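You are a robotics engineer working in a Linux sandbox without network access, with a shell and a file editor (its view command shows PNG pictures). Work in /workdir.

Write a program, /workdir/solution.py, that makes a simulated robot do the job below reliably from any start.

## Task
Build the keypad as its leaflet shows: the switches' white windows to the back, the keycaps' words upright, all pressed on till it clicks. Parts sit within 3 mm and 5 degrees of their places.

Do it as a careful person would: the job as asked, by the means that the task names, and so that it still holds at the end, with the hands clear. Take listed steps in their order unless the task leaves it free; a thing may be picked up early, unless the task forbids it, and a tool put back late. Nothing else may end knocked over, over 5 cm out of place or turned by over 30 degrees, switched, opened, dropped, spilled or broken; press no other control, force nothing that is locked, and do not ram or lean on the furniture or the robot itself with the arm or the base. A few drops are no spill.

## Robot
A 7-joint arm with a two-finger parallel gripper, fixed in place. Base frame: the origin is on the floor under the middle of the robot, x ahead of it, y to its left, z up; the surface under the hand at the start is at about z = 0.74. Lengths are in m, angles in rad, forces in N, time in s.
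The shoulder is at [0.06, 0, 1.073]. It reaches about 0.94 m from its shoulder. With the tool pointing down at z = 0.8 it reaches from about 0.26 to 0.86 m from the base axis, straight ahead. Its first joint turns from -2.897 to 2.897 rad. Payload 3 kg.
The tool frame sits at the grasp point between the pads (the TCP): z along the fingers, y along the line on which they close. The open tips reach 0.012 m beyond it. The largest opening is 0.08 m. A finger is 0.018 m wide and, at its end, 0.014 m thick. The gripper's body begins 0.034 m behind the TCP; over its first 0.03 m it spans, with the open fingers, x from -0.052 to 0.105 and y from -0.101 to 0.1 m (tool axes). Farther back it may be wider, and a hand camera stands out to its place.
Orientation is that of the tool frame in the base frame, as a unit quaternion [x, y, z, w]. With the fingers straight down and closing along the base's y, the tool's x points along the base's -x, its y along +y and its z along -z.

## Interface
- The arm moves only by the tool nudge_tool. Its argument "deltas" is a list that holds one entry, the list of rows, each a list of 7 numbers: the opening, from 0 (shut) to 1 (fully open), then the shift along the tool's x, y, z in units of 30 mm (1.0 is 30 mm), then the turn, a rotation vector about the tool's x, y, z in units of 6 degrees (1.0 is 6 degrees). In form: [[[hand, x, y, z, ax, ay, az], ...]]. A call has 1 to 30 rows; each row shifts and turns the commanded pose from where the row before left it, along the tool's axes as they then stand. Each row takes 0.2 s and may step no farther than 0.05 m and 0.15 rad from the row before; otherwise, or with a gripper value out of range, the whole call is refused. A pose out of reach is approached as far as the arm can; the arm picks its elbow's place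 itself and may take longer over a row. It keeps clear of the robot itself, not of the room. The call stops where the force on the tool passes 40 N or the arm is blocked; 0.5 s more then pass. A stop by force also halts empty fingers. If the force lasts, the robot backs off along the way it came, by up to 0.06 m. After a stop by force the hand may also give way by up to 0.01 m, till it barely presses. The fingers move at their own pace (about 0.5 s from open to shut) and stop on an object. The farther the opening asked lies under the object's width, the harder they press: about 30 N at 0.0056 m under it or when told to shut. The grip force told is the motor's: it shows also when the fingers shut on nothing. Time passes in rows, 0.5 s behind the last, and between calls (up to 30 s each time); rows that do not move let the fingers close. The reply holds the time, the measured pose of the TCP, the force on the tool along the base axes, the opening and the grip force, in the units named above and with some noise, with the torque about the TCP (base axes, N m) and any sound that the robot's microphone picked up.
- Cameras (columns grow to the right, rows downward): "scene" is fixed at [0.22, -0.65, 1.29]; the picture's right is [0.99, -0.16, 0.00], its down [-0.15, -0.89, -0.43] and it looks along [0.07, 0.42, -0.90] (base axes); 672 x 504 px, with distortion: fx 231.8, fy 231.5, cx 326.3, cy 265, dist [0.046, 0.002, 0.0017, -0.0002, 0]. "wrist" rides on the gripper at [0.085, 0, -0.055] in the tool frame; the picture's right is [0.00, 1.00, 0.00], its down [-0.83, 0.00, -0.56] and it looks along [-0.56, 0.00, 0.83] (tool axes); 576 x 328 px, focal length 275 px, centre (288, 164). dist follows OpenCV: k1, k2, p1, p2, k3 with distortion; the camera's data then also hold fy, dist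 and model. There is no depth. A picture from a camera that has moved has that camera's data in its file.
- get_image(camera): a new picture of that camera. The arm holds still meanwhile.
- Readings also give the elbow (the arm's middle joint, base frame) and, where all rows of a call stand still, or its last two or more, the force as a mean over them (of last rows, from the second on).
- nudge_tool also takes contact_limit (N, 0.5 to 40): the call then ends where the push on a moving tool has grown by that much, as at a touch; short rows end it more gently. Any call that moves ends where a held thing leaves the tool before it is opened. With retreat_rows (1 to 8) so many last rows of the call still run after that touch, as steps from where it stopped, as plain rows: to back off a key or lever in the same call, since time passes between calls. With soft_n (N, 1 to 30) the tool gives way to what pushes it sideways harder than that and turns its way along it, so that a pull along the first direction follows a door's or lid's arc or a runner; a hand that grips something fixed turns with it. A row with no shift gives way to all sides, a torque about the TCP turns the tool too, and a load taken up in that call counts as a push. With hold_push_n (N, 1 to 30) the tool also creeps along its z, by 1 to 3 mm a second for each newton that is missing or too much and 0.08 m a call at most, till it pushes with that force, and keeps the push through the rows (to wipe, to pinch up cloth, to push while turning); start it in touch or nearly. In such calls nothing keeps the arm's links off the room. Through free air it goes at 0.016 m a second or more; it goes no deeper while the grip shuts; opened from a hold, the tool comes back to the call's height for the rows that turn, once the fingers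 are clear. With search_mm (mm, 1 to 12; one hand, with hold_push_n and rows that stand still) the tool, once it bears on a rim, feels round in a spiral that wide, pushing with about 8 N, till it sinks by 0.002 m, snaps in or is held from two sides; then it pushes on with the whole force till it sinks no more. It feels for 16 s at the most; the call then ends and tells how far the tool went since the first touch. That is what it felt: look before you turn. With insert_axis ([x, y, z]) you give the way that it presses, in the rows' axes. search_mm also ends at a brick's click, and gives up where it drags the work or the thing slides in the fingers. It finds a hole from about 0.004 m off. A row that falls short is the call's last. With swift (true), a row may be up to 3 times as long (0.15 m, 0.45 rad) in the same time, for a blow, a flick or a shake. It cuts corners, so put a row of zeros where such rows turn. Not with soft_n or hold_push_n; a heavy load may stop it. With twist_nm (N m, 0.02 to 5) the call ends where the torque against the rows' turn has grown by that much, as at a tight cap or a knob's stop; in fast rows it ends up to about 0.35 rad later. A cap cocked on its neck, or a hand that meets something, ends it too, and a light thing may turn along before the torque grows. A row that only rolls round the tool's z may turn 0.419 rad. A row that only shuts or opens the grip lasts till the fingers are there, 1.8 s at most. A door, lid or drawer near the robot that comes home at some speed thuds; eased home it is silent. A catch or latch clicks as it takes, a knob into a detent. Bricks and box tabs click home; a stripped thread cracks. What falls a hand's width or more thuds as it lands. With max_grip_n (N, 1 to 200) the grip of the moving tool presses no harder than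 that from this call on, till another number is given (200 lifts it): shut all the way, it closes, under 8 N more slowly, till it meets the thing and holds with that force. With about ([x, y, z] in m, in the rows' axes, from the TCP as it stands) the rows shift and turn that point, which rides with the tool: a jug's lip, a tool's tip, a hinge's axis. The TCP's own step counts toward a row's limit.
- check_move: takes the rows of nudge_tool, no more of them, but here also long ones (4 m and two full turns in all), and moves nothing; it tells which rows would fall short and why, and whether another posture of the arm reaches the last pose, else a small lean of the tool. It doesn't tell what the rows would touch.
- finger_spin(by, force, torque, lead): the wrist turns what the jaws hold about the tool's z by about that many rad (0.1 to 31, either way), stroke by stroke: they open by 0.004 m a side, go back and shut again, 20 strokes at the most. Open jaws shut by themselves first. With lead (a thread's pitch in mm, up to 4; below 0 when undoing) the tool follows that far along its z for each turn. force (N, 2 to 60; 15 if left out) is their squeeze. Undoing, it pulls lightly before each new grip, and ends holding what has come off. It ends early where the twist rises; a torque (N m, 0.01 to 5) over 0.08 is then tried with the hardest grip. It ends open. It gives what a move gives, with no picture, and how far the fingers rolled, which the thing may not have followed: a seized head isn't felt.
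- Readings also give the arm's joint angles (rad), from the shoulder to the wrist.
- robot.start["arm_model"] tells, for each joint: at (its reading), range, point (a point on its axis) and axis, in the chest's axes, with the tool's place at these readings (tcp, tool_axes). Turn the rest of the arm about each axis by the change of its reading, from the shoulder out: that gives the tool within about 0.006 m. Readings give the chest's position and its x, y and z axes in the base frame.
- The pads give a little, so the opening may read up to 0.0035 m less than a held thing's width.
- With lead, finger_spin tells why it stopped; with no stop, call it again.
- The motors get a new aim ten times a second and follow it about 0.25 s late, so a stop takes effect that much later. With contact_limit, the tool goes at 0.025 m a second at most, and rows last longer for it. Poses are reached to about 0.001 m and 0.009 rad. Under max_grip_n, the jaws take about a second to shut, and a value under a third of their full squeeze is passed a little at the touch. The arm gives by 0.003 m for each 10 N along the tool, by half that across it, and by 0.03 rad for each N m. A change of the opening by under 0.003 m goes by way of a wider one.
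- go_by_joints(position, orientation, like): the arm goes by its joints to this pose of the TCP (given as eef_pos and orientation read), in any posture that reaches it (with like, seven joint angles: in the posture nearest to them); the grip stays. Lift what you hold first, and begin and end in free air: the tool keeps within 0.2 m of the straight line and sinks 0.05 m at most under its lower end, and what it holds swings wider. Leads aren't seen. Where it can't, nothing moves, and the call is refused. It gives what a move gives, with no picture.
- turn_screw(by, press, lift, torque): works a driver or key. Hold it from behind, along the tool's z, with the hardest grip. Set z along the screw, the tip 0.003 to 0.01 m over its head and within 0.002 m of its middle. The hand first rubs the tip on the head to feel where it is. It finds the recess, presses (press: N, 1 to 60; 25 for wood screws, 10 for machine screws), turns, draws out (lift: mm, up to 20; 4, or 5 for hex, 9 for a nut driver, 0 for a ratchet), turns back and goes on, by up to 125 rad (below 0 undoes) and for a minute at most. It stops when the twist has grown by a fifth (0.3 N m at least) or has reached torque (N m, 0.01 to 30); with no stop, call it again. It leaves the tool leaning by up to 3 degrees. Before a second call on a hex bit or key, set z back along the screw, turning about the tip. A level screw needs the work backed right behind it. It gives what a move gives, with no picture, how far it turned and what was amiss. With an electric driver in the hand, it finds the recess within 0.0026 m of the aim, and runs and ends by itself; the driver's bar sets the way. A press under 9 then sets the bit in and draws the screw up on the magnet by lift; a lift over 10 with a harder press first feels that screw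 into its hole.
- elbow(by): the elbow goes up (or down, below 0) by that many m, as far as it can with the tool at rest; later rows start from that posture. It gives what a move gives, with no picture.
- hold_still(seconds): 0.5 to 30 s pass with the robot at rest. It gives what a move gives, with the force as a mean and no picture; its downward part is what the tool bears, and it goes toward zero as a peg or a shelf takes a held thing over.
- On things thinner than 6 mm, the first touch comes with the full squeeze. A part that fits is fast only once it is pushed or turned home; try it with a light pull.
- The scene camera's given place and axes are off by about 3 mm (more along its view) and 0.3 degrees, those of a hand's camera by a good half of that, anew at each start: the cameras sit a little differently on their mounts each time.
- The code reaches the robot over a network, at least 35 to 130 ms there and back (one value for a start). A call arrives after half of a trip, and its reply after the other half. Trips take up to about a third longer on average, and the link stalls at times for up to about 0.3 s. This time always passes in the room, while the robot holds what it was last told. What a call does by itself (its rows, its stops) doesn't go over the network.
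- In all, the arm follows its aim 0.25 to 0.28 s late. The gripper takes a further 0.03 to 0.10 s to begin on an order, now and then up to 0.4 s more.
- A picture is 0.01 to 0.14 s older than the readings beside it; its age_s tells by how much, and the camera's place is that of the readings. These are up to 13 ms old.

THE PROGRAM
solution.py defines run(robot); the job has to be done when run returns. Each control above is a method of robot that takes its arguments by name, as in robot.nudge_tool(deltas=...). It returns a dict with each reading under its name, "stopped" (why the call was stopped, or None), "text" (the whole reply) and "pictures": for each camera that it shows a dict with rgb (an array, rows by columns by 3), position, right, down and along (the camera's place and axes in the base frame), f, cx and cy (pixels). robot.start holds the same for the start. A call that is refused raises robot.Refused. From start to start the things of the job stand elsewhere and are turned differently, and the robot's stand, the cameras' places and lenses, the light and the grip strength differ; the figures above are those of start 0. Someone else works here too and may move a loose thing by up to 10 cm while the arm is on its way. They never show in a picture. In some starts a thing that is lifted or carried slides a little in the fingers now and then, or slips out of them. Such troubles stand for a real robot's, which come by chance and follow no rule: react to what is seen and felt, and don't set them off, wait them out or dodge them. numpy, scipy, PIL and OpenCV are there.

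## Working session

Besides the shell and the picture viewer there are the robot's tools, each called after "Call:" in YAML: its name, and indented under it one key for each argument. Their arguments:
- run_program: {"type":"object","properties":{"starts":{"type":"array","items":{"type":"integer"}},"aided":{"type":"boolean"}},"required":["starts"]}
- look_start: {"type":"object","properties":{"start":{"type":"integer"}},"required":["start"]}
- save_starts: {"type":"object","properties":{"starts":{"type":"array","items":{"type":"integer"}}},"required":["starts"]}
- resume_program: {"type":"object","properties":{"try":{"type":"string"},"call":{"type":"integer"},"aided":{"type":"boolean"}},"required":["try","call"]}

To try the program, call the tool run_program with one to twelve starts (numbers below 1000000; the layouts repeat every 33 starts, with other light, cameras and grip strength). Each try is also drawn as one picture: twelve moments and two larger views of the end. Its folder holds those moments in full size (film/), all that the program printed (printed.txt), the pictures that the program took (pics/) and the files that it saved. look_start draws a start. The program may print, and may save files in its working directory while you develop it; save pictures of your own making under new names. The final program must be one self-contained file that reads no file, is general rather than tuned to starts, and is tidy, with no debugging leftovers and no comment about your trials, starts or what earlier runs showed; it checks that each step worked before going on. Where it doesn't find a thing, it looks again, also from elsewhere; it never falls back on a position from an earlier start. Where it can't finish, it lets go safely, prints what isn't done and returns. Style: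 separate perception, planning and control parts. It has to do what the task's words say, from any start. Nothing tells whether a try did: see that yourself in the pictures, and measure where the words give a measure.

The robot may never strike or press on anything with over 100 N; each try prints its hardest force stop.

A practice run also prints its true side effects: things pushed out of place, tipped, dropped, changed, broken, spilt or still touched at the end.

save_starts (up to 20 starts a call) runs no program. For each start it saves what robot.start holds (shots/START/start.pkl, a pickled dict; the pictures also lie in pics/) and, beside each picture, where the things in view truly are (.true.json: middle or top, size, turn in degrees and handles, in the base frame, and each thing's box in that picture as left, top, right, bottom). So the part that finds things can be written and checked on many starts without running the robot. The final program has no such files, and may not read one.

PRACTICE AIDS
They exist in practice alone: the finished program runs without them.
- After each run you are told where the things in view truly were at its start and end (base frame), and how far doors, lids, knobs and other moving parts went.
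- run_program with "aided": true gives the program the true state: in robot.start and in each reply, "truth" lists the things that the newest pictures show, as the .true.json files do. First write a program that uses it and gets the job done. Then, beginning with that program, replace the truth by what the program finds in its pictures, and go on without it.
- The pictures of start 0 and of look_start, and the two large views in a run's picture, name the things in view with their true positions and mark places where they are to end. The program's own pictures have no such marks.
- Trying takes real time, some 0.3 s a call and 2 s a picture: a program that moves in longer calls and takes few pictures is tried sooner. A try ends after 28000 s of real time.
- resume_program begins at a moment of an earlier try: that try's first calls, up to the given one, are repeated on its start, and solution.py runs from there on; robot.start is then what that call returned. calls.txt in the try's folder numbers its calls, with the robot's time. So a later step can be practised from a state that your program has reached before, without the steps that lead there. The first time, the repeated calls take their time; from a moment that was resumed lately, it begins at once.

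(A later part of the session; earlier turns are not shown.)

```bash
cd /workdir; cat src/60_job.py
```

```text
@dataclass
class Held:
    kind: Kind
    hold: Hold
    grip: np.ndarray                  # the tool in the hold's frame

    @property
    def part(self):
        """The part's pose in the tool's frame."""
        return inverse(self.hold.frame @ self.grip)

    @property
    def corners(self):
        return apply(self.part, self.kind.shape.corners)


class Fitter:
    """Picks parts up, sets them down and presses them home."""

    PUSH, ROOM = 6.0, 3.5 * MM

    def __init__(self, arm, scout):
        self.arm, self.scout, self.kinematics = arm, scout, arm.kinematics
        self.held = None
        self.failed_grasps = []
        self.retake = False               # whether the part in the next seat has to come out again

    @property
    def place(self):
        return self.scout.place

    def carry(self, target):
        self.arm.travel(self.place.airspace(), target, self.held.corners)
        self.check_grip()

    def check_grip(self):
        hold = self.held.hold
        least, most = -2 if 4 * MM < hold.length < 20 * MM else -3.2, 0.8 if len(hold.tips) else 3
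        if not least * MM < self.arm.width - hold.width < most * MM:
            raise Mishap(f"the fingers do not hold the {self.held.kind.name} as they should")

    def pick(self, sighting, grasp):
        arm, kind, pose = self.arm, sighting.kind, sighting.fit.pose
        up = unit(Z - grasp.tool[:3, 1] * grasp.tool[2, 1])
        arm.open_to(grasp.opening)
        arm.travel(self.place.airspace(), shifted(grasp.tool, 28 * MM * up))
        view = arm.picture()
        again = fit_shape(kind.shape, pose, [view], (3, 2, 1.5), np.repeat([0.5 * MM, 0.02], 3))
        if again.score + share_shown(kind, again.pose, [view]) / 2 < 0.4 or np.linalg.norm(again.pose[:3, 3] - pose[:3, 3]) > 2.5 * MM:
            raise Mishap(f"the {kind.name} is no longer as it was seen")
        freedom = LEVEL if tilt_of(pose) < 0.01 * DEG else RIGID
        pose, seen = fit_shape(kind.shape, pose, [*sighting.views, view], (2, 1.5), freedom).pose, pose
        tool = pose @ inverse(seen) @ grasp.tool
        self.failed_grasps.append(tool)
        arm.through([shifted(tool, 20 * MM * up)], rest=1)
        if not arm.feel_to(tool, 3) and np.linalg.norm(arm.pose[:3, 3] - tool[:3, 3]) > 1 * MM:
            raise Mishap(f"the fingers met something beside the {kind.name}")
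        arm.settle(tool, 0.5 * MM, 3)
        arm.set_opening(0, max_grip_n=20 if kind.small else 30)
        off = (inverse(pose @ grasp.hold.frame) @ arm.pose)[:3, 3] - (inverse(pose @ grasp.hold.frame) @ tool)[:3, 3]
        self.held = Held(kind, grasp.hold, shifted(grasp.grip, off * (1, 0, 1)))
        self.check_grip()
        arm.move_by(25 * MM * up, 6 * MM)
        self.check_grip()
        self.failed_grasps.clear()

    def let_go(self):
        self.arm.set_opening(self.arm.width + self.ROOM)
        self.held = None
        self.arm.move_by(25 * MM * Z, 6 * MM)

    def set_down(self, prise=False):
        """Lays the held part on free bench; a board can then be prised off a plate in which its socket has caught."""
        arm, held = self.arm, self.held
        tool = plan_set_down(self.kinematics, self.place.obstacles(), held.kind, held.hold, held.grip, prise)
        if tool is None:
            raise Mishap(f"there is no free place for the {held.kind.name}")
        arm.travel(self.place.airspace(), shifted(tool, 12 * MM * Z), held.corners)
        spare = apply(tool, hand_points(held.hold.width))[:, 2].min() - BENCH - 0.8 * MM
        arm.feel_to(shifted(tool, (2 * MM if prise else -min(spare, 3 * MM)) * Z), 2)
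        if prise:
            levers = [arm.aim @ prising(held.hold, held.grip, share) for share in np.linspace(0, 1, 9)]
            arm.through(levers + [shifted(pose, 6 * MM * Z) for pose in levers[::-1]], swing=0.04)
        self.scout.expect(held.kind, (arm.pose @ held.part)[:3, 3])
        self.let_go()

    def drag(self, sighting):
        arm, kind, pose = self.arm, sighting.kind, sighting.fit.pose
        way = plan_drag(self.kinematics, self.place.obstacles(LOW_CLUTTER), kind, pose)
        if way is None:
            raise Mishap(f"the fingers cannot get at the {kind.name}")
        start, end = way
        arm.open_to(0)
        arm.travel(self.place.airspace(), shifted(start, 10 * MM * Z))
        arm.feel_to(shifted(start, -3 * MM * Z), 2)
        arm.move_by(end[:3, 3] - start[:3, 3], 2 * MM, hold_push_n=3 if kind.small else 6)
        arm.move_by(25 * MM * Z, 6 * MM)
        self.scout.expect(kind, pose[:3, 3] + end[:3, 3] - start[:3, 3])
        self.failed_grasps.clear()

    def regard_held(self, view):
        """Brings the grip up to date; returns whether the part still sits fit for mounting."""
        held = self.held
        freedom = np.array([1, 1e-3, 1e-5, 1e-3, 1e-3, 1e-3] if held.kind.small else [1, 3e-4, 1, 0.01, 1, 2e-3])
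        frame = view.tool @ inverse(held.grip)
        fit = fit_shape(held.kind.shape, frame, [view], (4, 3, 2, 1.5), freedom)
        if held.kind.small:
            slip = step_between(frame, fit.pose)[0]
            held.grip = shifted(held.grip, -slip / 2 * X)         # one view cannot tell a slip along the pads from one down them
            return fit.score > 0.25 and abs(slip) < 3 * MM
        held.grip = inverse(fit.pose) @ view.tool
        return fit.score > 0.4

    def insert(self, step):
        """Takes the held part to its seat and puts it in; returns False if it has to be taken anew."""
        arm, place, held, kind = self.arm, self.place, self.held, step.kind
        seated = place.seat(step) @ held.grip
        self.carry(plan_last_look(place.keypad, seated, kind.small))
        view = arm.picture()
        if not self.scout.follow_keypad([view], place.done, 0 if kind.small else 2.5 * MM, [(kind.shape, view.tool @ held.part)]):
            raise Mishap("the keypad is no longer where it was")
        if not self.regard_held(view):
            return False
        seated, arm.sounds = place.seat(step) @ held.grip, ""
        self.carry(shifted(seated, (kind.entry + 7 * MM) * Z))
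        for height, within in ((4.5 * MM, 1 * MM), (1.5 * MM, 0.6 * MM)):
            hover = shifted(seated, (kind.entry + height) * Z)
            arm.through([hover], 2 * MM, rest=2)
            arm.settle(hover, within, 3)
        arm.steps([STILL] * 3)
        self.check_grip()
        unloaded = arm.force
        entered = lambda: arm.clicked or arm.pose[2, 3] - seated[2, 3] < max(kind.entry - 2.2 * MM, 1 * MM)
        self.creep(seated, unloaded, 3.0, entered)
        if not entered():
            arm.steps([STILL] * 3, hold_push_n=self.PUSH, search_mm=3)
        if not entered():
            arm.move_by(20 * MM * Z)
            return False
        self.creep(seated, unloaded, self.PUSH, lambda: arm.clicked and arm.force[2] - unloaded[2] > self.PUSH / 2)
        self.let_go()
        return True

    def creep(self, seated, unloaded, push, done):
        """Lowers the held part in small steps, giving way to side forces, till it bears with a push or is done."""
        arm = self.arm
        for _ in range(25):
            left, force = arm.pose[2, 3] - seated[2, 3], arm.force - unloaded
            across = np.hypot(*force[:2])
            if done() or force[2] > push + min(0.7 * across, push) or left < -2.5 * MM:
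                return
            sideways = force * (1, 1, 0) * 0.15 * MM * ramp(across, 0.7, 1.5)
            down = np.clip((push + 1 - force[2]) * 0.25 * MM, 0.4 * MM, 1.5 * MM if left > 3 * MM else 0.8 * MM)
            arm.move_by(sideways - down * Z, rest=2)

    def press(self, step):
        """Presses on a part in its seat with the shut fingertips."""
        arm, seat = self.arm, self.place.seat(step)
        tools = np.array([seat @ pose_of(step.kind.crown + TIP * Z, tool_down(facing)) for facing in (0, np.pi)])
        tool = tools[self.kinematics.solve(tools)[1].argmax()]
        arm.open_to(0)
        arm.travel(self.place.airspace(), shifted(tool, 12 * MM * Z))
        arm.feel_to(shifted(tool, -3 * MM * Z), 2)
        arm.steps([STILL] * 8, hold_push_n=1.5 * self.PUSH)
        arm.move_by(25 * MM * Z, 6 * MM)

    def secure(self, step):
        """Makes sure that the part just put in is home, and presses it if it has not clicked or stands proud."""
        count = self.place.done + 1
        rise = self.scout.inspect([step], count)[0]
        if rise < 6 * MM and (rise > SEAT_PLAY or not self.arm.clicked and step.kind is not BOARD_KIND):
            self.press(step)
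            rise = self.scout.inspect([step], count)[0]
            self.retake = rise > SEAT_PLAY
        if rise > (3 * MM if self.arm.clicked else SEAT_PLAY):
            raise Mishap(f"the {step.kind.name} does not show in its seat")
        self.retake = False
        self.scout.note_progress()

    def choose_grasp(self, step, pose):
        grasps = (plan_grasp(self.kinematics, self.place.obstacles(clutter), step.kind, pose, self.place.seat(step), self.failed_grasps)
                  for clutter in (CLUTTER_HEIGHT, LOW_CLUTTER))
        return next(filter(None, grasps), None)

    def mount(self, step):
        """Finds a part, takes it anew till it is held the right way, and puts it in its seat."""
        retake, self.retake = self.retake, False
        if not retake and self.scout.shows_in_seat(step):
            self.arm.sounds, self.retake = "", True
            return self.secure(step)
        for _ in range(8):
            sighting = self.scout.find(step.kind)
            grasp = self.choose_grasp(step, sighting.fit.pose)
            if grasp is None:
                self.drag(sighting)
                continue
            self.pick(sighting, grasp)
            caught = step.kind is BOARD_KIND and self.arm.weigh() > BOARD_WEIGHT + PLATE_WEIGHT / 2
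            if grasp.mounts and not caught and self.insert(step):
                return self.secure(step)
            self.set_down(prise=caught)
        raise Mishap(f"the {step.kind.name} does not come to lie right")

    def finish(self):
        """Checks the keycaps and knobs once more, and presses those that stand proud."""
        topmost = [step for step in STEPS if step.kind.word or step.kind is KNOB_KIND]
        amiss = [(step, rise) for step, rise in zip(topmost, self.scout.inspect(topmost, len(STEPS))) if rise > 3 * MM]
        for step, rise in amiss:
            if rise < 6 * MM:
                self.press(step)
        if amiss:
            raise Mishap("not seen in place: " + ", ".join(step.name for step, _ in amiss))

    def empty_hand(self):
        """Gets the hand empty and clear after a mishap."""
        arm = self.arm
        arm.steps([STILL] * 4)
        if self.held and arm.width > 3 * MM and arm.pose[2, 3] > BENCH + 0.04:
            with suppress(Mishap):
                return self.set_down()
            if arm.width > 3 * MM:
                arm.feel_to(shifted(arm.pose, (BENCH + TIP - arm.pose[2, 3]) * Z), 2)
        if self.held:
            self.let_go()
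        else:
            arm.move_by(25 * MM * Z, 6 * MM)


# ======================================================================================
# The job
# ======================================================================================

def attempt(action, fitter, tries):
    """Does something, with a fresh look round after each mishap; returns whether it came off."""
    for again in range(tries):
        try:
            if again and fitter.scout.tidy:
                fitter.scout.survey()
            action()
            return True
        except Mishap as mishap:
            print(f"Trouble: {mishap}.")
            with suppress(Mishap):
                fitter.empty_hand()
    return False


def assemble(fitter):
    """Goes through the steps; returns the names of what is not done."""
    if not attempt(fitter.scout.get_bearings, fitter, 4):
        return [step.name for step in STEPS]
    for index, step in enumerate(STEPS):
        if not attempt(partial(fitter.mount, step), fitter, 10):
            return [step.name for step in STEPS[index:]]
    return [] if attempt(fitter.finish, fitter, 2) else ["the last check"]


def run(robot):
    arm = Arm(robot)
    left = assemble(Fitter(arm, Scout(arm)))
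    with suppress(Mishap):
        arm.move_by(0.06 * Z, 0.03)
    print("Not done: " + ", ".join(left) if left else "The keypad is built.")
```

```bash
cd /workdir; cat src/41_plan.py src/50_arm.py
```

```text
class Relief:
    """The height of whatever stands on the bench, on a grid round the keypad's first place."""

    CELL, HALF = 1 * MM, 750

    def __init__(self, frame, height):
        self.frame, self.heights = frame, np.full((2 * self.HALF,) * 2, height, np.float32)

    def cells(self, points):
        local = apply(inverse(self.frame), points)[..., :2]
        return np.clip(np.rint(local / self.CELL).astype(int) + self.HALF, 0, 2 * self.HALF - 1)

    def window(self, points, margin):
        """The slices of the grid that hold some points, and the places of their cells."""
        cells, margin = self.cells(points).reshape(-1, 2), int(margin / self.CELL)
        slices = tuple(map(slice, np.maximum(cells.min(0) - margin, 0), np.minimum(cells.max(0) + margin + 1, 2 * self.HALF)))
        return slices, apply(self.frame, np.stack([*((np.mgrid[slices] - self.HALF) * self.CELL), 0 * self.heights[slices]], -1))

    def under(self, points):
        return self.heights[tuple(np.moveaxis(self.cells(points), -1, 0))]

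    def copy(self, least=0.0):
        return Relief(self.frame, np.maximum(self.heights, least))

    def add(self, shape, pose, margin=1 * MM):
        """Raises the relief to a shape at its pose, grown by a margin."""
        slices, places = self.window(apply(pose, shape.corners), margin)
        above = places.reshape(-1, 3) + Z
        tops = above[:, 2] - np.concatenate([shape.cast(eyes, -pose[2:3, :3])[0] for eyes in
                                             np.array_split(apply(inverse(pose), above), 1 + len(above) // 4000)])
        tops = ndimage.maximum_filter(tops.reshape(places.shape[:2]), 2 * int(margin / self.CELL) + 1)
        self.heights[slices] = np.maximum(self.heights[slices], tops)
        return self

    def gaps(self, poses, points):
        """For each pose of the tool: how far the lowest of its points stays above the relief."""
        poses = np.reshape(poses, (-1, 4, 4))
        points = points @ poses[:, :3, :3].mT + poses[:, None, :3, 3]
        return (points[..., 2] - self.under(points)).min(1)


def viewpoint(target, facing, slant, height, pitch=0.0):
    """The tool's pose from which the camera, at a height over a target, sees it at a slant from the plumb."""
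    axes = tool_down(facing) @ turn(Y * pitch)
    eye = target + turn(Z * facing) @ (-height * np.tan(slant), 0, height)
    return pose_of(eye - axes @ GIVEN_MOUNT[:3, 3], axes)


def plan_view(kinematics, relief, place, small, facings):
    """A pose for a close look at a place, from another side than those already used; None if there is none."""
    outward, poses, costs = heading(place - kinematics.shoulder), [], []
    heights, best_slant = ((0.122, 0.15, 0.19), 32 if facings else 16) if small else ((0.2, 0.25), 28)
    for twist, slant, height, pitch in itertools.product(range(-105, 196, 15), (16, 28, 36, 44, 52), heights, (0, -12, -24)):
        if slant + pitch < 45:
            poses.append(viewpoint(place, outward + twist * DEG, slant * DEG, height, pitch * DEG))
            apart = min((abs(wrapped(outward + twist * DEG - facing)) for facing in facings), default=np.pi) / DEG
            costs.append(abs(slant - best_slant) / 10 - pitch / 12 + height / 0.03 + abs(twist) / 90 + max(80 - apart, 0) / 15)
    poses = np.array(poses)[np.argsort(costs)]
    poses = poses[relief.gaps(poses, hand_points(FULL_OPENING)) > 3 * MM]
    for first in range(0, len(poses), 200):
        reached = kinematics.solve(poses[first:first + 200])[1]
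        if reached.any():
            return poses[first + reached.argmax()]
    return None


def plan_last_look(keypad, seated, small):
    """The tool's pose beside the keypad, turned as at a seat, from which the camera sees both the seat and the held part."""
    if not small:
        return shifted(seated, 0.11 * Z - 0.125 * keypad[:3, 1])
    pose = shifted(seated, 40 * MM * Z - 45 * MM * seated[:3, 0])
    back = apply(inverse(keypad), pose[:3, 3])[1]
    return shifted(pose, (np.copysign(65 * MM, back) - back) * keypad[:3, 1])


def plan_route(kinematics, relief, start, end, points):
    """Poses that lead up from one pose, along clear of the relief and down to another; None if there are none."""
    tops = [shifted(pose, Z * np.clip(2 * MM - gap, 0, 0.07)) for pose, gap in zip((start, end), relief.gaps([start, end], points))]
    least = min(2 * MM, *relief.gaps(tops, points)) - 1 * MM
    best = (np.inf, None)
    for farthest, rise in ((1, 0), (1, 0.015), (1, 0.04), (0.72, 0.015), (0.66, 0.04), (0.58, 0.08), (0.5, 0.14)):
        vias = [kinematics.from_polar(bearing, min(distance, farthest), height + rise, *rest)
                for bearing, distance, height, *rest in map(kinematics.polar, tops)]
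        stops = [tops[0], *vias, tops[1]] if rise else tops
        poses = np.array([pose for pair in itertools.pairwise(stops) for pose in kinematics.sweep(*pair)[1:]])
        if best[0] and relief.gaps(poses, points).min() >= least:
            strained = np.count_nonzero(~kinematics.solve(poses)[1][:-1])
            best = min(best, (strained, [tops[0], *poses, end]), key=lambda pair: pair[0])
    return best[1]


def plan_straightening(kinematics, relief, pose, joints):
    """A pose to which the arm can swing by its joints, clear of the relief, to get its elbow upright; None if there is none."""
    bearing, distance, height, *rest = kinematics.polar(pose)
    for farthest, rise in ((1, 0.03), (0.65, 0.08), (0.5, 0.15)):
        target = kinematics.from_polar(bearing, min(distance, farthest), min(height + rise, 1.05), *rest)
        upright, fits = kinematics.solve(target)
        if fits[0] and relief.gaps(kinematics.forward(np.linspace(joints, upright[0], 20))[0], hand_points(FULL_OPENING)).min() > 0:
            return target
    return None


@dataclass
class Grasp:
    hold: Hold
    grip: np.ndarray                  # the tool in the hold's frame, once the pads have squared the part up
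    tool: np.ndarray                  # the tool in the room, as the fingers close
    opening: float
    mounts: bool                      # whether the part can go straight to its seat


def both_ways(*values):
    return np.array([0, *(sign * value for value in values for sign in (1, -1))], float)


def best_rest(kind, hold, grip):
    """The turn about the closing line at which a part is best set down with the hand clear of the bench, and its cost."""
    corners, hand = apply(inverse(hold.frame), kind.shape.corners), apply(grip, REST_POINTS)
    for tilt, cost in kind.rests.items():
        for angle in (tilt * DEG, -tilt * DEG):
            up = np.array([-np.sin(angle), 0, np.cos(angle)])
            if (hand @ up).min() > (corners @ up).min() + 0.5 * MM:
                return angle, cost
    return None, np.inf


def grips(kind, hold, pose):
    """The ways to lay the pads on a hold whose frame is at a pose: (cost, grip, whether it mounts the part)."""
    aside = np.arange(-12, 13, 3) * MM if hold.length < 0.02 else np.arange(-60, 61, 15) * MM
    for flip, pitch in itertools.product((0, np.pi), np.arange(-180, 180, 6) * DEG):
        axes = tool_down(flip) @ turn(Y * pitch)
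        if (pose[:3, :3] @ axes)[2, 2] > -np.cos(52 * DEG):
            continue
        if pitch == 0 and (abs(pose[2, 1]) < np.sin(5 * DEG) or not kind.small):
            for offset, (rank, tips) in itertools.product(hold.places, enumerate(hold.tips)):
                yield abs(offset) / 0.012 + rank - 10, pose_of((offset, 0, tips + TIP), axes), True
        across, along = hold.face @ axes[:, 0], hold.face @ axes[:, 2]
        for offset, depth in itertools.product(aside, np.array([0, 1.5, 3, 4.5, 6, 8]) * MM):
            under = hold.face[(np.abs(across - offset) < PAD_WIDTH / 2 - 0.5 * MM) & (along < depth - 0.5 * MM)]
            grip = pose_of(hold.middle + axes @ (offset, 0, depth - TIP), axes)
            if len(under) >= 8 and depth - (under @ axes[:, 2]).min() > 1.6 * MM and grip[2, 3] + TIP * axes[2, 2] - abs(axes[2, 0]) * PAD_WIDTH / 2 > hold.deepest:
                lopsided = abs(under[:, 0].mean()) / (0.2 * hold.length) + np.linalg.norm(hold.frame[:3, 3]) / 0.04
                yield (2 * max(1 - len(under) / 36, 0) + lopsided + 0.5 * abs(offset) / aside.max()
                       + best_rest(kind, hold, grip)[1]), grip, False


def grasp_options(kind, hold, pose):
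    """Grasps by a hold, also such that meet the part askew or off its middle and right it as they shut: (cost, grasp)."""
    frame = pose @ hold.frame
    ways = [way for way in grips(kind, hold, frame) if way[0] < np.inf]
    wide, boxy = hold.width > 0.03, kind.small and kind.folds == 4
    rolls = both_ways(2, 4, 5.5) if wide else both_ways(6, 12, 18) if kind.small else both_ways(6)
    skews, slides = both_ways(10, 20) if boxy else both_ways(), both_ways(4, 8.5) if wide else both_ways()
    for roll, skew, slide in itertools.product(rolls * DEG, skews * DEG, slides * MM):
        lean = frame @ turned(X * roll + Z * skew, hold.middle) @ pose_of(Y * slide)
        deeper = pose_of(Z * (hold.width / 2 + abs(slide)) * abs(np.sin(roll)))
        spread = hold.width + hold.length * abs(np.sin(skew)) + 2 * abs(slide)
        awkward = abs(roll) / (5 * DEG) + abs(skew) / (8 * DEG) + abs(slide) / (4 * MM)
        if abs(lean[2, 1]) > np.sin(24 * DEG) or abs(roll) > 7 * DEG and abs(lean[2, 1]) > abs(frame[2, 1]):
            continue
        for cost, grip, mounts in ways:
            if not (mounts and (roll or skew)):
                tool = lean @ grip @ deeper
                cost += awkward + np.arccos(min(-tool[2, 2], 1)) / (40 * DEG)
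                for margin, penalty in ((7 * MM, 0), (4 * MM, 1)):
                    if spread + margin <= FULL_OPENING:
                        yield cost + penalty, Grasp(hold, grip @ deeper, tool, spread + margin, mounts)


def plan_grasp(kinematics, relief, kind, pose, seat, failed=()):
    """The best grasp that the arm reaches with the hand clear of the relief, if possible unlike failed ones; None if there is none."""
    options = sorted((option for hold in kind.holds for option in grasp_options(kind, hold, pose)), key=lambda option: option[0])
    best = (25, None)
    for first in range(0, len(options), 1000):
        if options[first][0] > best[0]:
            break
        costs, grasps = map(np.array, zip(*options[first:first + 1000]))
        tools, openings = np.array([grasp.tool for grasp in grasps]), np.array([grasp.opening for grasp in grasps])
        costs[~kinematics.within_reach(tools)] = np.inf
        for tool in failed:
            costs += 8 * ((np.linalg.norm(tools[:, :3, 3] - tool[:3, 3], axis=1) < 6 * MM) & (np.abs(tools[:, :3, 1] @ tool[:3, 1]) > 0.97))
        for opening in np.unique(openings):
            alike = np.flatnonzero((openings == opening) & (costs < best[0]))
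            if len(alike):
                gaps = relief.gaps(tools[alike], hand_points(opening, grasps[alike[0]].hold.width))
                costs[alike] += np.where(gaps < 0.5 * MM, np.inf, 2 * ramp(gaps, 2 * MM, 0.5 * MM))
        for index in np.array_split(np.argsort(costs), 10):
            index = index[costs[index] < best[0]]
            if len(index):
                seated = [seat @ grasp.grip if grasp.mounts else grasp.tool for grasp in grasps[index]]
                index = index[kinematics.solve(tools[index])[1] & kinematics.solve(seated)[1]]
            if len(index):
                best = (costs[index[0]], grasps[index[0]])
    return best[1]


def best_stroke(kinematics, relief, kind, pose):
    """The shift along the bench that best brings a part within reach and away from other things."""
    corners, inward = apply(pose, kind.shape.corners), unit((kinematics.shoulder - pose[:3, 3]) * (1, 1, 0))
    ring = pose[:3, 3] + np.c_[circle(2 * kind.radius + 0.03, count=36), np.zeros(36)]

    def drawback(stroke):
        blocked = ramp(relief.under(corners + stroke).max() - corners[:, 2].min(), 1 * MM, 4 * MM)
        crowded = np.mean(relief.under(ring + stroke) > corners[:, 2].min() + 3 * MM)
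        return 2 * blocked + 4 * crowded + max(np.hypot(*(pose[:3, 3] + stroke - kinematics.shoulder)[:2]) - 0.72, 0) / 0.01

    return min((turn(Z * angle * DEG) @ inward * (0.02 if kind.small else 0.028) for angle in range(0, 360, 20)), key=drawback)


def plan_drag(kinematics, relief, kind, pose):
    """The poses between which the shut fingertips, bearing on a part's top, draw it aside; None if there are none."""
    outward, stroke = heading(pose[:3, 3] - kinematics.shoulder), best_stroke(kinematics, relief, kind, pose)
    top = np.r_[pose[:2, 3], apply(pose, kind.shape.corners)[:, 2].max()] if kind.small else pose[:3, 3] - stroke / 2
    ends = np.array([(x, y, TIP) for x in np.array([-0.5, 0.5]) * PAD_WIDTH for y in (-FINGER_THICKNESS, FINGER_THICKNESS)])
    ways = itertools.product(np.arange(5, 51, 5) * DEG, both_ways(15, 30, 45, 60, 75, 90) * DEG, np.arange(0, 360, 15) * DEG)
    axes = np.array([turn(Z * (outward + side)) @ turn(-Y * lean) @ tool_down(twist) for lean, side, twist in
                     sorted(ways, key=lambda way: way[0] + 0.3 * abs(way[1]) + 0.6 * abs(np.sin(2 * way[2])))])
    levels = axes[:, 2] @ ends.T
    starts = np.array([pose_of(top - rotation @ ends[level < level.min() + 0.1 * MM].mean(0), rotation) for rotation, level in zip(axes, levels)])
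    for offset in (0 * Z, 10 * MM * Z, stroke):
        poses = pose_of(offset) @ starts
        starts = starts[kinematics.within_reach(poses) & (relief.gaps(poses, hand_points(0)) > -1 * MM)]
        if not len(starts):
            return None
    good = kinematics.solve(pose_of(10 * MM * Z) @ starts)[1] & kinematics.solve(starts)[1] & kinematics.solve(pose_of(stroke) @ starts)[1]
    return (starts[good.argmax()], shifted(starts[good.argmax()], stroke)) if good.any() else None


def prising(hold, grip, share=1.0):
    """The tool's move, in its own frame, that levers a held board up about the end with the socket."""
    return inverse(hold.frame @ grip) @ turned(-Y * share * 32 * DEG, SOCKET_END) @ hold.frame @ grip


def plan_set_down(kinematics, relief, kind, hold, grip, prise=False):
    """The tool's pose for setting a held part down on free bench, turned as on the keypad; None if there is none."""
    hand = hand_points(hold.width + 6 * MM, hold.width)
    rest = turned(Y * (best_rest(kind, hold, grip)[0] or 0)) @ inverse(hold.frame) @ pose_of(-SOCKET_END * prise / 2)
    rest[2, 3] -= min(lowest(kind.shape, rest), apply(rest @ hold.frame @ grip, hand)[:, 2].min() - 0.5 * MM)
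    rest[:2, 3] -= inverse(hold.frame)[:2, 3] * (not kind.small)
    slices, places = relief.window(apply(relief.frame, [(-0.45, -0.3, 0), (0.3, 0.15, 0)]), 0)
    room = ndimage.distance_transform_edt(np.pad(relief.heights[slices] < BENCH + 2 * MM, 1))[1:-1, 1:-1] * relief.CELL
    places, room = places[::15, ::15].reshape(-1, 3), room[::15, ::15].ravel()
    needed = 0.03 if kind.small else 0.14 if prise else 0.1
    costs = (np.abs(np.linalg.norm((places - kinematics.shoulder)[:, :2], axis=1) - 0.52) / 0.05
             + np.linalg.norm(places - relief.frame[:3, 3], axis=1) / 0.15
             + 8 * ramp(room, needed + 0.025, needed / 2) + 2 * ramp(room, 0.12, 0.05))
    yaws = heading(relief.frame[:3, 0]) + heading(hold.frame[:3, 0]) + np.array(sorted(range(-180, 180, 15), key=abs)) * DEG
    corners = apply(inverse(hold.frame @ grip), kind.shape.corners)
    for place in places[np.argsort(costs)[:150:3]]:
        tools = np.array([pose_of(place, turn(Z * yaw)) @ rest @ hold.frame @ grip for yaw in yaws])
        good = relief.gaps(tools, corners) > -1 * MM
        for poses in [tools, tools @ prising(hold, grip)][:1 + prise]:
            good &= kinematics.solve(poses)[1] & (relief.gaps(poses, hand) > 0)
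        if good.any():
            return tools[good.argmax()]
    return None


# ======================================================================================
# Control
# ======================================================================================

class Mishap(Exception):
    """Something did not go as planned; the step may be tried again."""


STILL = np.zeros(6)


class Arm:
    """Moves the tool and keeps the newest readings."""

    ROW_SHIFT, ROW_TURN, ROWS = 0.03, 6 * DEG, 30

    def __init__(self, robot):
        self.robot = robot
        self.kinematics = Kinematics(robot.start)
        self.camera = Camera()
        self.hand = 1.0
        self.sounds = ""
        self.take(robot.start)
        self.aim = self.pose              # the commanded pose, round which friction scatters the true one

    def call(self, control, **arguments):
        try:
            return getattr(self.robot, control)(**arguments)
        except self.robot.Refused as refusal:
            raise Mishap(f"the robot refused a call ({refusal})") from None

    def take(self, reply):
        self.pose = pose_of(reply["eef_pos"], Rotation.from_quat(reply["orientation"]).as_matrix())
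        self.joints, self.width = np.array(reply["joint angles"]), reply["width"]
        self.force = np.array(reply.get("mean force", reply["force"]))
        self.sounds += str(reply.get("heard", ""))
        return reply

    @property
    def clicked(self):
        """Whether something has snapped home since the sounds were cleared, and not come off again."""
        return self.sounds.rfind("snap") > self.sounds.rfind("pop")

    def steps(self, steps, **options):
        """Makes steps in the tool's own axes; returns whether none was stopped."""
        for first in range(0, len(steps), self.ROWS):
            chunk = np.array(steps[first:first + self.ROWS])
            rows = np.c_[np.full(len(chunk), self.hand), chunk[:, :3] / self.ROW_SHIFT, chunk[:, 3:] / self.ROW_TURN]
            stopped = self.take(self.call("nudge_tool", deltas=[rows.tolist()], **options))["stopped"]
            self.aim = self.pose if stopped or "hold_push_n" in options else reduce(stepped, chunk, self.aim)
            if stopped:
                return False
            if np.linalg.norm(self.force) < 1.5:
                lag = step_between(self.aim, self.pose)
                self.aim = stepped(self.aim, lag * (0.2 + 0.8 * ramp(np.linalg.norm(lag[:3]), 1.3 * MM, 2.5 * MM)))
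        return True

    def through(self, poses, stride=0.04, swing=0.13, rest=0, **options):
        """Goes in straight lines through poses, with one stride or one for each, then stands still for some rows."""
        steps, last = [], self.aim
        for pose, longest in zip(poses, np.broadcast_to(stride, len(poses))):
            whole = step_between(last, pose)
            count = int(max(np.linalg.norm(whole[:3]) / longest, np.linalg.norm(whole[3:]) / swing)) + 1
            path = [stepped(last, whole * k / count) for k in range(count + 1)]
            steps += [step_between(*pair) for pair in itertools.pairwise(path)]
            last = pose
        return self.steps(steps + [STILL] * rest, **options)

    def settle(self, pose, within=0.4 * MM, tries=5):
        """Corrects the last fraction of a millimetre."""
        for _ in range(tries):
            error = step_between(self.pose, pose)
            if np.abs(error[:3]).max() < within and np.abs(error[3:]).max() < within / 0.06:
                break
            self.through([pose], rest=1)

    def travel(self, relief, target, load=np.zeros((0, 3))):
        """Goes to a pose by a route that keeps the hand and its load clear of the relief."""
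        points = np.vstack([hand_points(max(self.width, self.hand * FULL_OPENING)), load])
        route = plan_route(self.kinematics, relief, self.pose, target, points)
        if route is None:
            raise Mishap("there is no free way for the arm")
        if not self.through(route, rest=2):
            raise Mishap("the arm was stopped on its way")
        self.settle(target, 3 * MM, 2)
        if np.linalg.norm(self.pose[:3, 3] - target[:3, 3]) > 6 * MM:
            raise Mishap("the arm fell short")

    def straighten(self, relief):
        """Swings the elbow back upright where it has drifted aside and there is room to do so."""
        pose = plan_straightening(self.kinematics, relief, self.pose, self.joints) if abs(self.joints[2]) > 0.55 else None
        if pose is not None:
            with suppress(Mishap):
                self.take(self.call("go_by_joints", position=pose[:3, 3].tolist(), like=self.kinematics.solve(pose)[0][0].tolist(),
                                    orientation=Rotation.from_matrix(pose[:3, :3]).as_quat().tolist()))
                self.aim = self.pose

    def feel_to(self, pose, limit):
        """Goes slowly towards a pose, slowest at the end; returns whether it got there without meeting anything."""
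        while True:
            left = np.linalg.norm(self.pose[:3, 3] - pose[:3, 3])
            brink = shifted(pose, (self.aim - pose)[:3, 3] * 6 * MM / max(left, 6 * MM))
            if self.through([brink, pose], (2.5 * MM, 1.05 * MM), contact_limit=limit):
                return True
            if np.linalg.norm(self.pose[:3, 3] - pose[:3, 3]) > left - 1 * MM or np.linalg.norm(self.force) > limit:
                return False

    def move_by(self, offset, stride=0.01, **options):
        return self.through([shifted(self.aim, offset)], stride, **options)

    def open_to(self, opening):
        """Sets the opening that the fingers take on with the next move."""
        self.hand = float(np.clip(opening / FULL_OPENING, 0, 1))

    def set_opening(self, opening, **options):
        self.open_to(opening)
        self.steps([STILL], **options)

    def weigh(self):
        self.take(self.call("hold_still", seconds=10))
        return -self.force[2]

    def picture(self, camera="wrist"):
        return View(self.call("get_image", camera=camera)["pictures"][camera], self.width, self.camera)
```

```bash
cd /workdir; cat dev/resume.py dev/trace.py dev/build.sh dev/lg.sh dev/exph.py; ls runs | tail -20; ls start0 start0/pics
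```

```text
"""python dev/resume.py RUN DONE [extra.py] -> solution.py that goes on from a moment of RUN with DONE steps done."""
import sys, glob, pickle, numpy as np
run, done = sys.argv[1], int(sys.argv[2])
st = pickle.load(open(f'/workdir/runs/{run}/state.pkl', 'rb'))
shot = pickle.load(open(f'/workdir/shots/{int(run.split("start")[1]) % 33}/start.pkl', 'rb'))
plain = lambda v: {k: plain(x) for k, x in v.items()} if isinstance(v, dict) else np.asarray(v).tolist() if isinstance(v, (np.ndarray, list, tuple)) else v
D = plain({k: st[k] for k in ('mount', 'grey', 'keypad', 'leaflet')}); D['cream'] = float(st['cream']); D['model'] = plain(shot['arm_model'])
src = ''.join(open(f).read() for f in sorted(glob.glob('/workdir/src/*.py')))
src += f'''
_D = {D!r}
_kin0 = Kinematics.__init__
Kinematics.__init__ = lambda s, start: _kin0(s, dict(start, arm_model=_D['model']))
def _bearings(self):
    c = self.arm.camera; c.mount, c.grey, c.cream = np.array(_D['mount']), np.array(_D['grey']), _D['cream']
    place = self.place = Workplace(np.array(_D['keypad'])); place.done = {done}
    self.look_over(); c.note_blur(self.overview)
    place.note_floor(self.overview, place.bounds, 0); place.note_tall(np.array(_D['leaflet']))
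    self.take_stock(); self.tidy = self.latest
Scout.get_bearings = _bearings
def assemble(fitter):
    fitter.scout.get_bearings()
    for index, step in list(enumerate(STEPS))[{done}:_STOP]:
        if not attempt(partial(fitter.mount, step), fitter, _TRIES):
            return [step.name for step in STEPS[index:]]
    return []
_STOP, _TRIES = None, 4
'''
src += open('/workdir/dev/trace.py').read()
for f in sys.argv[3:]: src += '\n' + open(f).read()
open('/workdir/solution.py', 'w').write(src)


# ---- development trace ----
import time as _time, pickle as _pickle, traceback as _tb
np.set_printoptions(suppress=True, linewidth=200, precision=2)
_jl = open('joints.txt', 'w', buffering=1); _log = open('log.txt', 'w', buffering=1); _S = dict(n=0, pic=0, clock=0, t0=_time.time(), scout=None, kp={}, calls=[])
def L(*a): print('[%4d %4.0fs p%d]' % (_S['n'], _S['clock'], _S['pic']), *a, file=_log)
def fmt(p): return '%s yaw %.1f tilt %.1f' % (np.round(p[:3, 3] * 1e3, 1), heading(p[:3, 0]) / DEG, tilt_of(p) / DEG)
class Spy:
    def __init__(s, robot): s.r = robot; s.start = robot.start; s.Refused = robot.Refused
    def __getattr__(s, k):
        def f(**kw):
            r = getattr(s.r, k)(**kw); _S['n'] += 1; _S['clock'] = r.get('clock', _S['clock']); _S['pic'] += kw.get('camera') == 'wrist'
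            if 'width' in r: _S['calls'].append((k, kw, {a: b for a, b in r.items() if a not in ('pictures', 'text')})); _S['last'] = r; print(_S['n'], k, len(kw.get('deltas', [[]])[0]), r['clock'], r['eef_pos'], r['joint angles'], r['elbow'], r['width'], r['force'], file=_jl)
            if r.get('heard'): L('   HEARD', r['heard'], r['eef_pos'])
            if 'search_mm' in kw: L('   SEARCH', r['eef_pos'], r['force'], ' | '.join(l for l in r['text'].split('\n') if l.split(':')[0] not in ('clock','eef_pos','orientation','force','mean force','ft_torque','width','grip_force','joint angles','elbow','chest position','chest axes') and not l.startswith('joints allow'))[:300])
            elif r['stopped']: L('   stopped', r['stopped'][:110], r['eef_pos'], r['force'])
            elif 'short' in r['text']: L('   TEXT', [l for l in r['text'].split('\n') if 'short' in l], r.get('joint angles'))
            elif 'force' in r and np.linalg.norm(r['force']) > 9: L('   FORCE', r['eef_pos'], r['force'])
            if _S.get('verbose') and k != 'get_image': _S['verbose'](r)
            return r
        return f
def wrap(owner, name, after=None, before=None):
    g = globals() if owner is None else None
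    old = g[name] if g else getattr(owner, name)
    def new(*a, **k):
        if before: before(*a, **k)
        r = old(*a, **k)
        if after: after(r, *a, **k)
        return r
    if g: g[name] = new
    else: setattr(owner, name, new)
_views = {}
def _pic(v, arm, *a):
    if a: return
    v.no = _S['pic']; _views[v.no] = (v.tool, arm.width); _S['scout'] and _S['kp'].update({v.no: (_S['scout'].place.keypad, _S['scout'].place.done)})
wrap(Arm, 'picture', _pic)
def _fit(r, shape, pose, views, *a, **k):
    import sys
    who = sys._getframe(2).f_code.co_name
    if who in ('pick', 'follow_keypad', 'regard_held', 'fit_at_seat'):
        L('  fit', who, [v.no for v in views], 'score %.2f' % r.score, 'moved', step_between(pose, r.pose) * [1e3, 1e3, 1e3, 57.3, 57.3, 57.3])
wrap(None, 'fit_shape', _fit)
def _conv(r, kind, fit, views):
    o = overlap(kind, fit.pose[None], views)
    L('  seen', kind.name, [v.no for v in views], fmt(fit.pose), 'edge %.2f ov %.2f' % (fit.score, o[0][0] / o[1][0]), 'word %.2f' % word_match(kind.word, fit.pose, views) if kind.word else 'bore %.2f' % bore_match(fit.pose, views) if kind is KNOB_KIND else '', 'belief %.2f' % r)
wrap(None, 'conviction', _conv)
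wrap(None, 'refind', lambda r, shape, pose, *a: L('  refind %.2f' % r.score, fmt(r.pose), step_between(pose, r.pose) * [1e3, 1e3, 1e3, 57.3, 57.3, 57.3]))
wrap(None, 'find_base', lambda r, *a: L('  find_base %.2f' % r.score, fmt(r.pose)))
wrap(Scout, 'examine', lambda r, s, kind, lead, least, *a: (r is None and L('  nothing at', lead * 1e3), a and L('  STRAY lead', apply(inverse(s.place.keypad), lead) * 1e3, 'found' if r else 'not found')))
wrap(Scout, 'take_stock', lambda r, s: (L('survey', [v.no for v in s.overview], 'keypad', fmt(s.place.keypad), 'leaflet', fmt(inverse(s.place.frame) @ s.place.leaflet)), _S.update(scout=s),
     cv2.imwrite('relief%d.png' % _S['pic'], cv2.applyColorMap(np.uint8(np.clip((s.place.obstacles().heights.T[::-2, ::2] - BENCH) * 5000, 0, 255)), cv2.COLORMAP_VIRIDIS))))
def _grasp(g, kin, relief, kind, pose, seat, *a):
    if g is None: L('  NO GRASP')
    else: L('  grasp', 'MOUNTS' if g.mounts else 'rest %.0f' % ((best_rest(kind, g.hold, g.grip)[0] or 0) / DEG), 'hold', kind.holds.index(g.hold), 'r %.3f' % kin.polar(g.tool)[1], 'twist %.0f lean %.0f pitch %.0f askew %.0f open %.1f' % (kin.polar(g.tool)[3] / DEG, 180 - tilt_of(g.tool) / DEG, 180 - tilt_of(g.grip) / DEG, np.linalg.norm(step_between(pose @ g.hold.frame @ g.grip, g.tool)[3:]) / DEG, (g.opening - g.hold.width) * 1e3), 'tip', apply(g.grip, (0, 0, TIP))[[0, 2]] * 1e3)
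    if g is None or not g.mounts:
        sl, _ = relief.window(pose[:3, 3], 0.3); _pickle.dump((relief.frame, sl, relief.heights[sl].astype(np.float32), kind.name, pose, seat), open('plan%d.pkl' % _S['n'], 'wb'))
wrap(None, 'plan_grasp', _grasp)
wrap(Fitter, 'mount', before=lambda s, step: L('STEP', step.name, 'real %.0f' % (_time.time() - _S['t0'])))
wrap(Fitter, 'pick', lambda r, s, sighting, grasp: L('  picked w %.1f' % (s.arm.width * 1e3), 'off', (s.held.grip - grasp.grip)[:3, 3] * 1e3))
wrap(Fitter, 'let_go', before=lambda s: L('  let go', fmt(s.arm.pose), 'F', s.arm.force))
wrap(Fitter, 'press', lambda r, s, step: L('  PRESSED', s.arm.clicked))
wrap(Scout, 'shows_in_seat', lambda r, s, step: s.close_ups and L('  INSEAT', r))
wrap(Arm, 'weigh', lambda r, s: L('  WEIGHT %.2f' % r))
def _share(r, *a):
    import sys
    if sys._getframe(2).f_code.co_name == 'pick': L('  share %.2f' % r)
wrap(None, 'share_shown', _share)
wrap(Fitter, 'drag', before=lambda s, g: L('  DRAG'))
wrap(None, 'rise_of', lambda r, step, keypad, count, views: L('  seated', step.name, '%.1f' % (r * 1e3), 'ov %.2f' % np.divide(*overlap(step.kind, (keypad @ step.seat)[None], views))[0], 'kp', fmt(keypad)))
def _creep0(s, target, *a):
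    _S['rows'] = []; R = s.place.keypad[:3, :3]
    _S['verbose'] = lambda r: _S['rows'].append('%.1f,%.1f,%.1f(%.0f,%.0f,%.1f)' % (*((np.array(r['eef_pos']) - target[:3, 3]) @ R * 1e3), *(np.array(r.get('mean force', r['force'])) @ R)))
def _creep1(r, *a): _S['verbose'] = None; _S['rows'] and L('  creep', ' '.join(_S['rows']))
wrap(Fitter, 'creep', _creep1, _creep0)
_init = Mishap.__init__
def _mis(s, *a): r = _S['last']; L('MISHAP', *a, r['eef_pos'], 'w', r['width'], 'q', r['joint angles']); _init(s, *a)
Mishap.__init__ = _mis
_run = run
def run(robot):
    try: _run(Spy(robot))
    except Exception: L(_tb.format_exc()); print(_tb.format_exc()[-900:])
    L('END real %.0f' % (_time.time() - _S['t0']))
    s = _S['scout']
    if s: _pickle.dump(dict(calls=_S['calls'], kp=_S['kp'], views=_views, mount=s.arm.camera.mount, grey=s.arm.camera.grey, cream=s.arm.camera.cream, keypad=s.place.keypad, frame=s.place.frame, leaflet=s.place.leaflet, done=s.place.done), open('state.pkl', 'wb'))
cd /workdir; cat src/*.py > solution.py; [ "$1" = final ] || cat dev/trace.py >> solution.py
python -m py_compile solution.py && rm -rf __pycache__ && wc -l solution.py
#!/bin/bash
# summary of logs
for d in "$@"; do echo "== $d"; grep -E "MISHAP|WEIGHT|INSEAT True|STRAY|FORCE|passed its|left the|TEXT|PRESS|DRAG|NO GRASP|pop|thud|nothing at|Error|END|seated.*( inf | -?[2-9]\.[0-9] ov| 1\.[6-9] ov)" /workdir/runs/$d/log.txt | grep -v "fit rise" | cut -c1-${W:-150} | sed 's/ q \[.*//' ; echo "search $(grep -c SEARCH /workdir/runs/$d/log.txt) picks $(grep -c picked /workdir/runs/$d/log.txt) surveys $(grep -c '] survey' /workdir/runs/$d/log.txt) joints $(grep -c go_by /workdir/runs/$d/joints.txt)"; done

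import pickle as _p
def setup(robot):
    st = _p.load(open('/workdir/shots/13/start.pkl', 'rb')) if False else None
    class A(Arm):
        def __init__(s, robot):
            s.robot = robot; s.camera = Camera(); s.hand = 0.0; s.sounds = ''; s.take(robot.start); s.aim = s.pose
    return A(robot)
def P(arm, t=''): print(t, np.round(arm.pose[:3, 3] * 1e3, 1), 'tilt %.1f' % (180 - tilt_of(arm.pose) / DEG), 'w %.1f' % (arm.width * 1e3), 'F', arm.force, arm.sounds); arm.sounds = ''
def weigh(arm, t=3):
    r = arm.robot.hold_still(seconds=t); arm.take(r); print('   weigh', r.get('mean force'), r.get('ft_torque'), [k for k in r if 'mean' in k])
048_start79
049_start79
050_start79
051_start79
052_start79
053_start100
053_start77
053_start85
053_start86
053_start90
053_start92
053_start93
053_start94
053_start95
053_start96
053_start97
053_start98
054_start77
055_start77
056_start77
start0:
pics

start0/pics:
000_scene.json
000_scene.png
000_wrist.json
000_wrist.png
```

```bash
cd /workdir; ls runs/056_start77; head -5 runs/056_start77/calls.txt | cut -c1-200; wc -l runs/056_start77/calls.txt; grep -E "STEP|creep|HEARD|picked|MISHAP|let go|grasp" runs/056_start77/log.txt | cut -c1-330 | head -50
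```

```text
calls.txt
film
film.png
joints.txt
log.txt
pics
plan164.pkl
plan20.pkl
plan242.pkl
plan72.pkl
printed.txt
relief51.png
relief62.png
relief76.png
relief8.png
solution.py
state.pkl
1 3.6 s nudge_tool
2 3.6 s get_image
3 7.6 s nudge_tool
4 7.6 s get_image
5 12.3 s nudge_tool
735 runs/056_start77/calls.txt
[  16  819s p8] STEP orange keycap real 363
[  20  831s p10]   grasp rest 0 hold 0 r 0.810 twist -37 lean 6 pitch 6 askew 0 open 7.0 tip [ 0.   -3.25]
[  28  846s p11]   picked w 17.2 off [-0.28  0.    0.06]
[  32  859s p11]   let go [ 349.  -434.5  754.8] yaw -89.8 tilt 173.8 F [ 1.  -0.1 -0.9]
[  34  862s p11]    after let go 20.299999999999997 [-0.4  0.  -0.2]
[  38  872s p13]   grasp MOUNTS hold 0 r 0.520 twist -34 lean 0 pitch 0 askew 0 open 7.0 tip [ 0. -4.]
[  44  886s p14]   picked w 17.4 off [0.16 0.   0.31]
[  57  903s p15]    HEARD snap [0.5748, -0.2547, 0.7892]
[  57  903s p15]   creep 0.1,-0.1,3.2(0,0,0.3) 0.4,-1.0,2.8(0,1,1.3) -0.4,-0.4,1.9(0,1,1.5) -0.4,-0.5,1.9(1,1,1.3) -0.0,-0.1,1.4(2,3,1.1)
[  60  907s p15]   creep 0.2,0.2,1.0(1,3,2.4) 0.2,0.4,-0.1(0,3,2.5) 0.2,0.7,-0.1(0,-0,5.0)
[  60  907s p15]   let go [ 575.6 -254.9  787.7] yaw 89.9 tilt 179.8 F [-0.03 -0.02  5.  ]
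[  62  910s p15]    after let go 21.4 [-0.5 -0.1 -0.1]
[  68  920s p18] STEP purple keycap real 429
[  72  934s p20]   grasp rest 0 hold 0 r 0.808 twist 45 lean 6 pitch 6 askew 0 open 7.0 tip [ 0.   -3.25]
[  80  949s p21]   picked w 17.4 off [-0.13  0.    0.2 ]
[  82  956s p21]   let go [ 350.1 -431.3  754.8] yaw 89.7 tilt 174.0 F [ 0.1 -0.2  0.3]
[  84  959s p21]    after let go 20.7 [-0.3 -0.1 -0.9]
[  88  965s p23]   grasp MOUNTS hold 0 r 0.520 twist -34 lean 0 pitch 0 askew 0 open 7.0 tip [ 0. -4.]
[  97  984s p24]   picked w 17.6 off [-0.42  0.    0.11]
[ 110 1002s p25]    HEARD snap [0.576, -0.2326, 0.7884]
[ 110 1002s p25]   creep 0.5,-0.4,2.7(-1,1,0.3) 0.5,-0.5,2.8(-0,1,0.0) 0.5,0.0,2.0(-0,1,0.8) 0.5,-0.2,1.7(-1,2,1.7) 0.3,0.4,0.8(-1,2,0.3)
[ 111 1003s p25]   creep 0.3,0.5,0.7(-2,-0,3.3)
[ 111 1003s p25]   let go [ 576.1 -232.6  788.3] yaw 89.8 tilt 179.8 F [-0.07  2.38  3.32]
[ 113 1006s p25]    after let go 20.6 [-0.2  0.6 -0.2]
[ 117 1013s p27] STEP white keycap real 485
[ 129 1051s p33]   grasp MOUNTS hold 0 r 0.765 twist -30 lean 0 pitch 0 askew 0 open 7.0 tip [ 0. -4.]
[ 137 1067s p34]   picked w 17.3 off [-0.18  0.   -0.45]
[ 151 1085s p35]    HEARD snap [0.5752, -0.2106, 0.7878]
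[ 151 1085s p35]   creep 0.0,-0.6,3.3(0,-0,0.1) -0.5,-0.2,1.8(1,1,0.9) 0.2,-0.2,0.8(1,2,1.3)
[ 154 1089s p35]   creep 0.3,0.1,0.5(1,1,2.7) 0.4,-0.1,-0.4(-0,3,2.6) 0.2,0.0,-0.4(2,1,3.0)
[ 154 1089s p35]   let go [ 575.4 -210.6  786.6] yaw 89.9 tilt 179.5 F [ 1.12 -1.85  3.01]
[ 156 1092s p35]    after let go 21.0 [0.1 0.3 0.3]
[ 160 1098s p37] STEP blue keycap real 547
[ 164 1115s p39]   grasp rest 0 hold 1 r 0.853 twist -28 lean 24 pitch 24 askew 0 open 7.0 tip [ 5.48 -0.81]
[ 170 1128s p40]   picked w 17.3 off [ 0.1   0.   -0.38]
[ 172 1135s p40]   let go [ 349.5 -448.4  756.7] yaw 105.1 tilt 156.0 F [ 0.5  0.  -0.4]
[ 174 1138s p40]    after let go 20.8 [ 1.  -0.6 -0.2]
[ 178 1144s p42]   grasp MOUNTS hold 0 r 0.533 twist -18 lean 0 pitch 0 askew 0 open 7.0 tip [0. 2.]
[ 186 1161s p43] MISHAP the fingers do not hold the blue keycap as they should [0.3494, -0.4491, 0.7631] w 0.0 q [-1.119, 0.546, 0.103, 2.238, -0.152, 0.363, 0.422]
[ 187 1162s p43]   let go [ 349.5 -449.2  763.1] yaw 104.8 tilt 180.0 F [-0.07  0.14  0.38]
[ 189 1165s p43]    after let go 4.2 [-0.4  0.2 -0.2]
[ 207 1192s p51] STEP blue keycap real 605
[ 211 1206s p53]   grasp MOUNTS hold 0 r 0.533 twist -18 lean 0 pitch 0 askew 0 open 7.0 tip [0. 2.]
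[ 219 1222s p54] MISHAP the fingers do not hold the blue keycap as they should [0.3501, -0.4496, 0.7632] w 0.0041 q [-0.604, 0.586, -0.34, 2.215, 0.483, 0.408, -0.021]
[ 220 1223s p54]   let go [ 350.1 -448.9  763.3] yaw 104.5 tilt 179.8 F [-0.87  0.23  9.12]
[ 222 1226s p54]    after let go 4.1000000000000005 [ 0.5  0.4 -0.4]
[ 238 1250s p62] STEP blue keycap real 640
[ 242 1263s p64]   grasp rest 0 hold 2 r 0.534 twist 75 lean 0 pitch 0 askew 0 open 7.0 tip [ 0.   -3.25]
[ 248 1280s p65]   picked w 17.5 off [-0.28  0.    0.21]
[ 251 1286s p65]   let go [ 350.5 -433.   754.9] yaw 179.9 tilt 179.7 F [ 0.3 -1.4  0. ]
```

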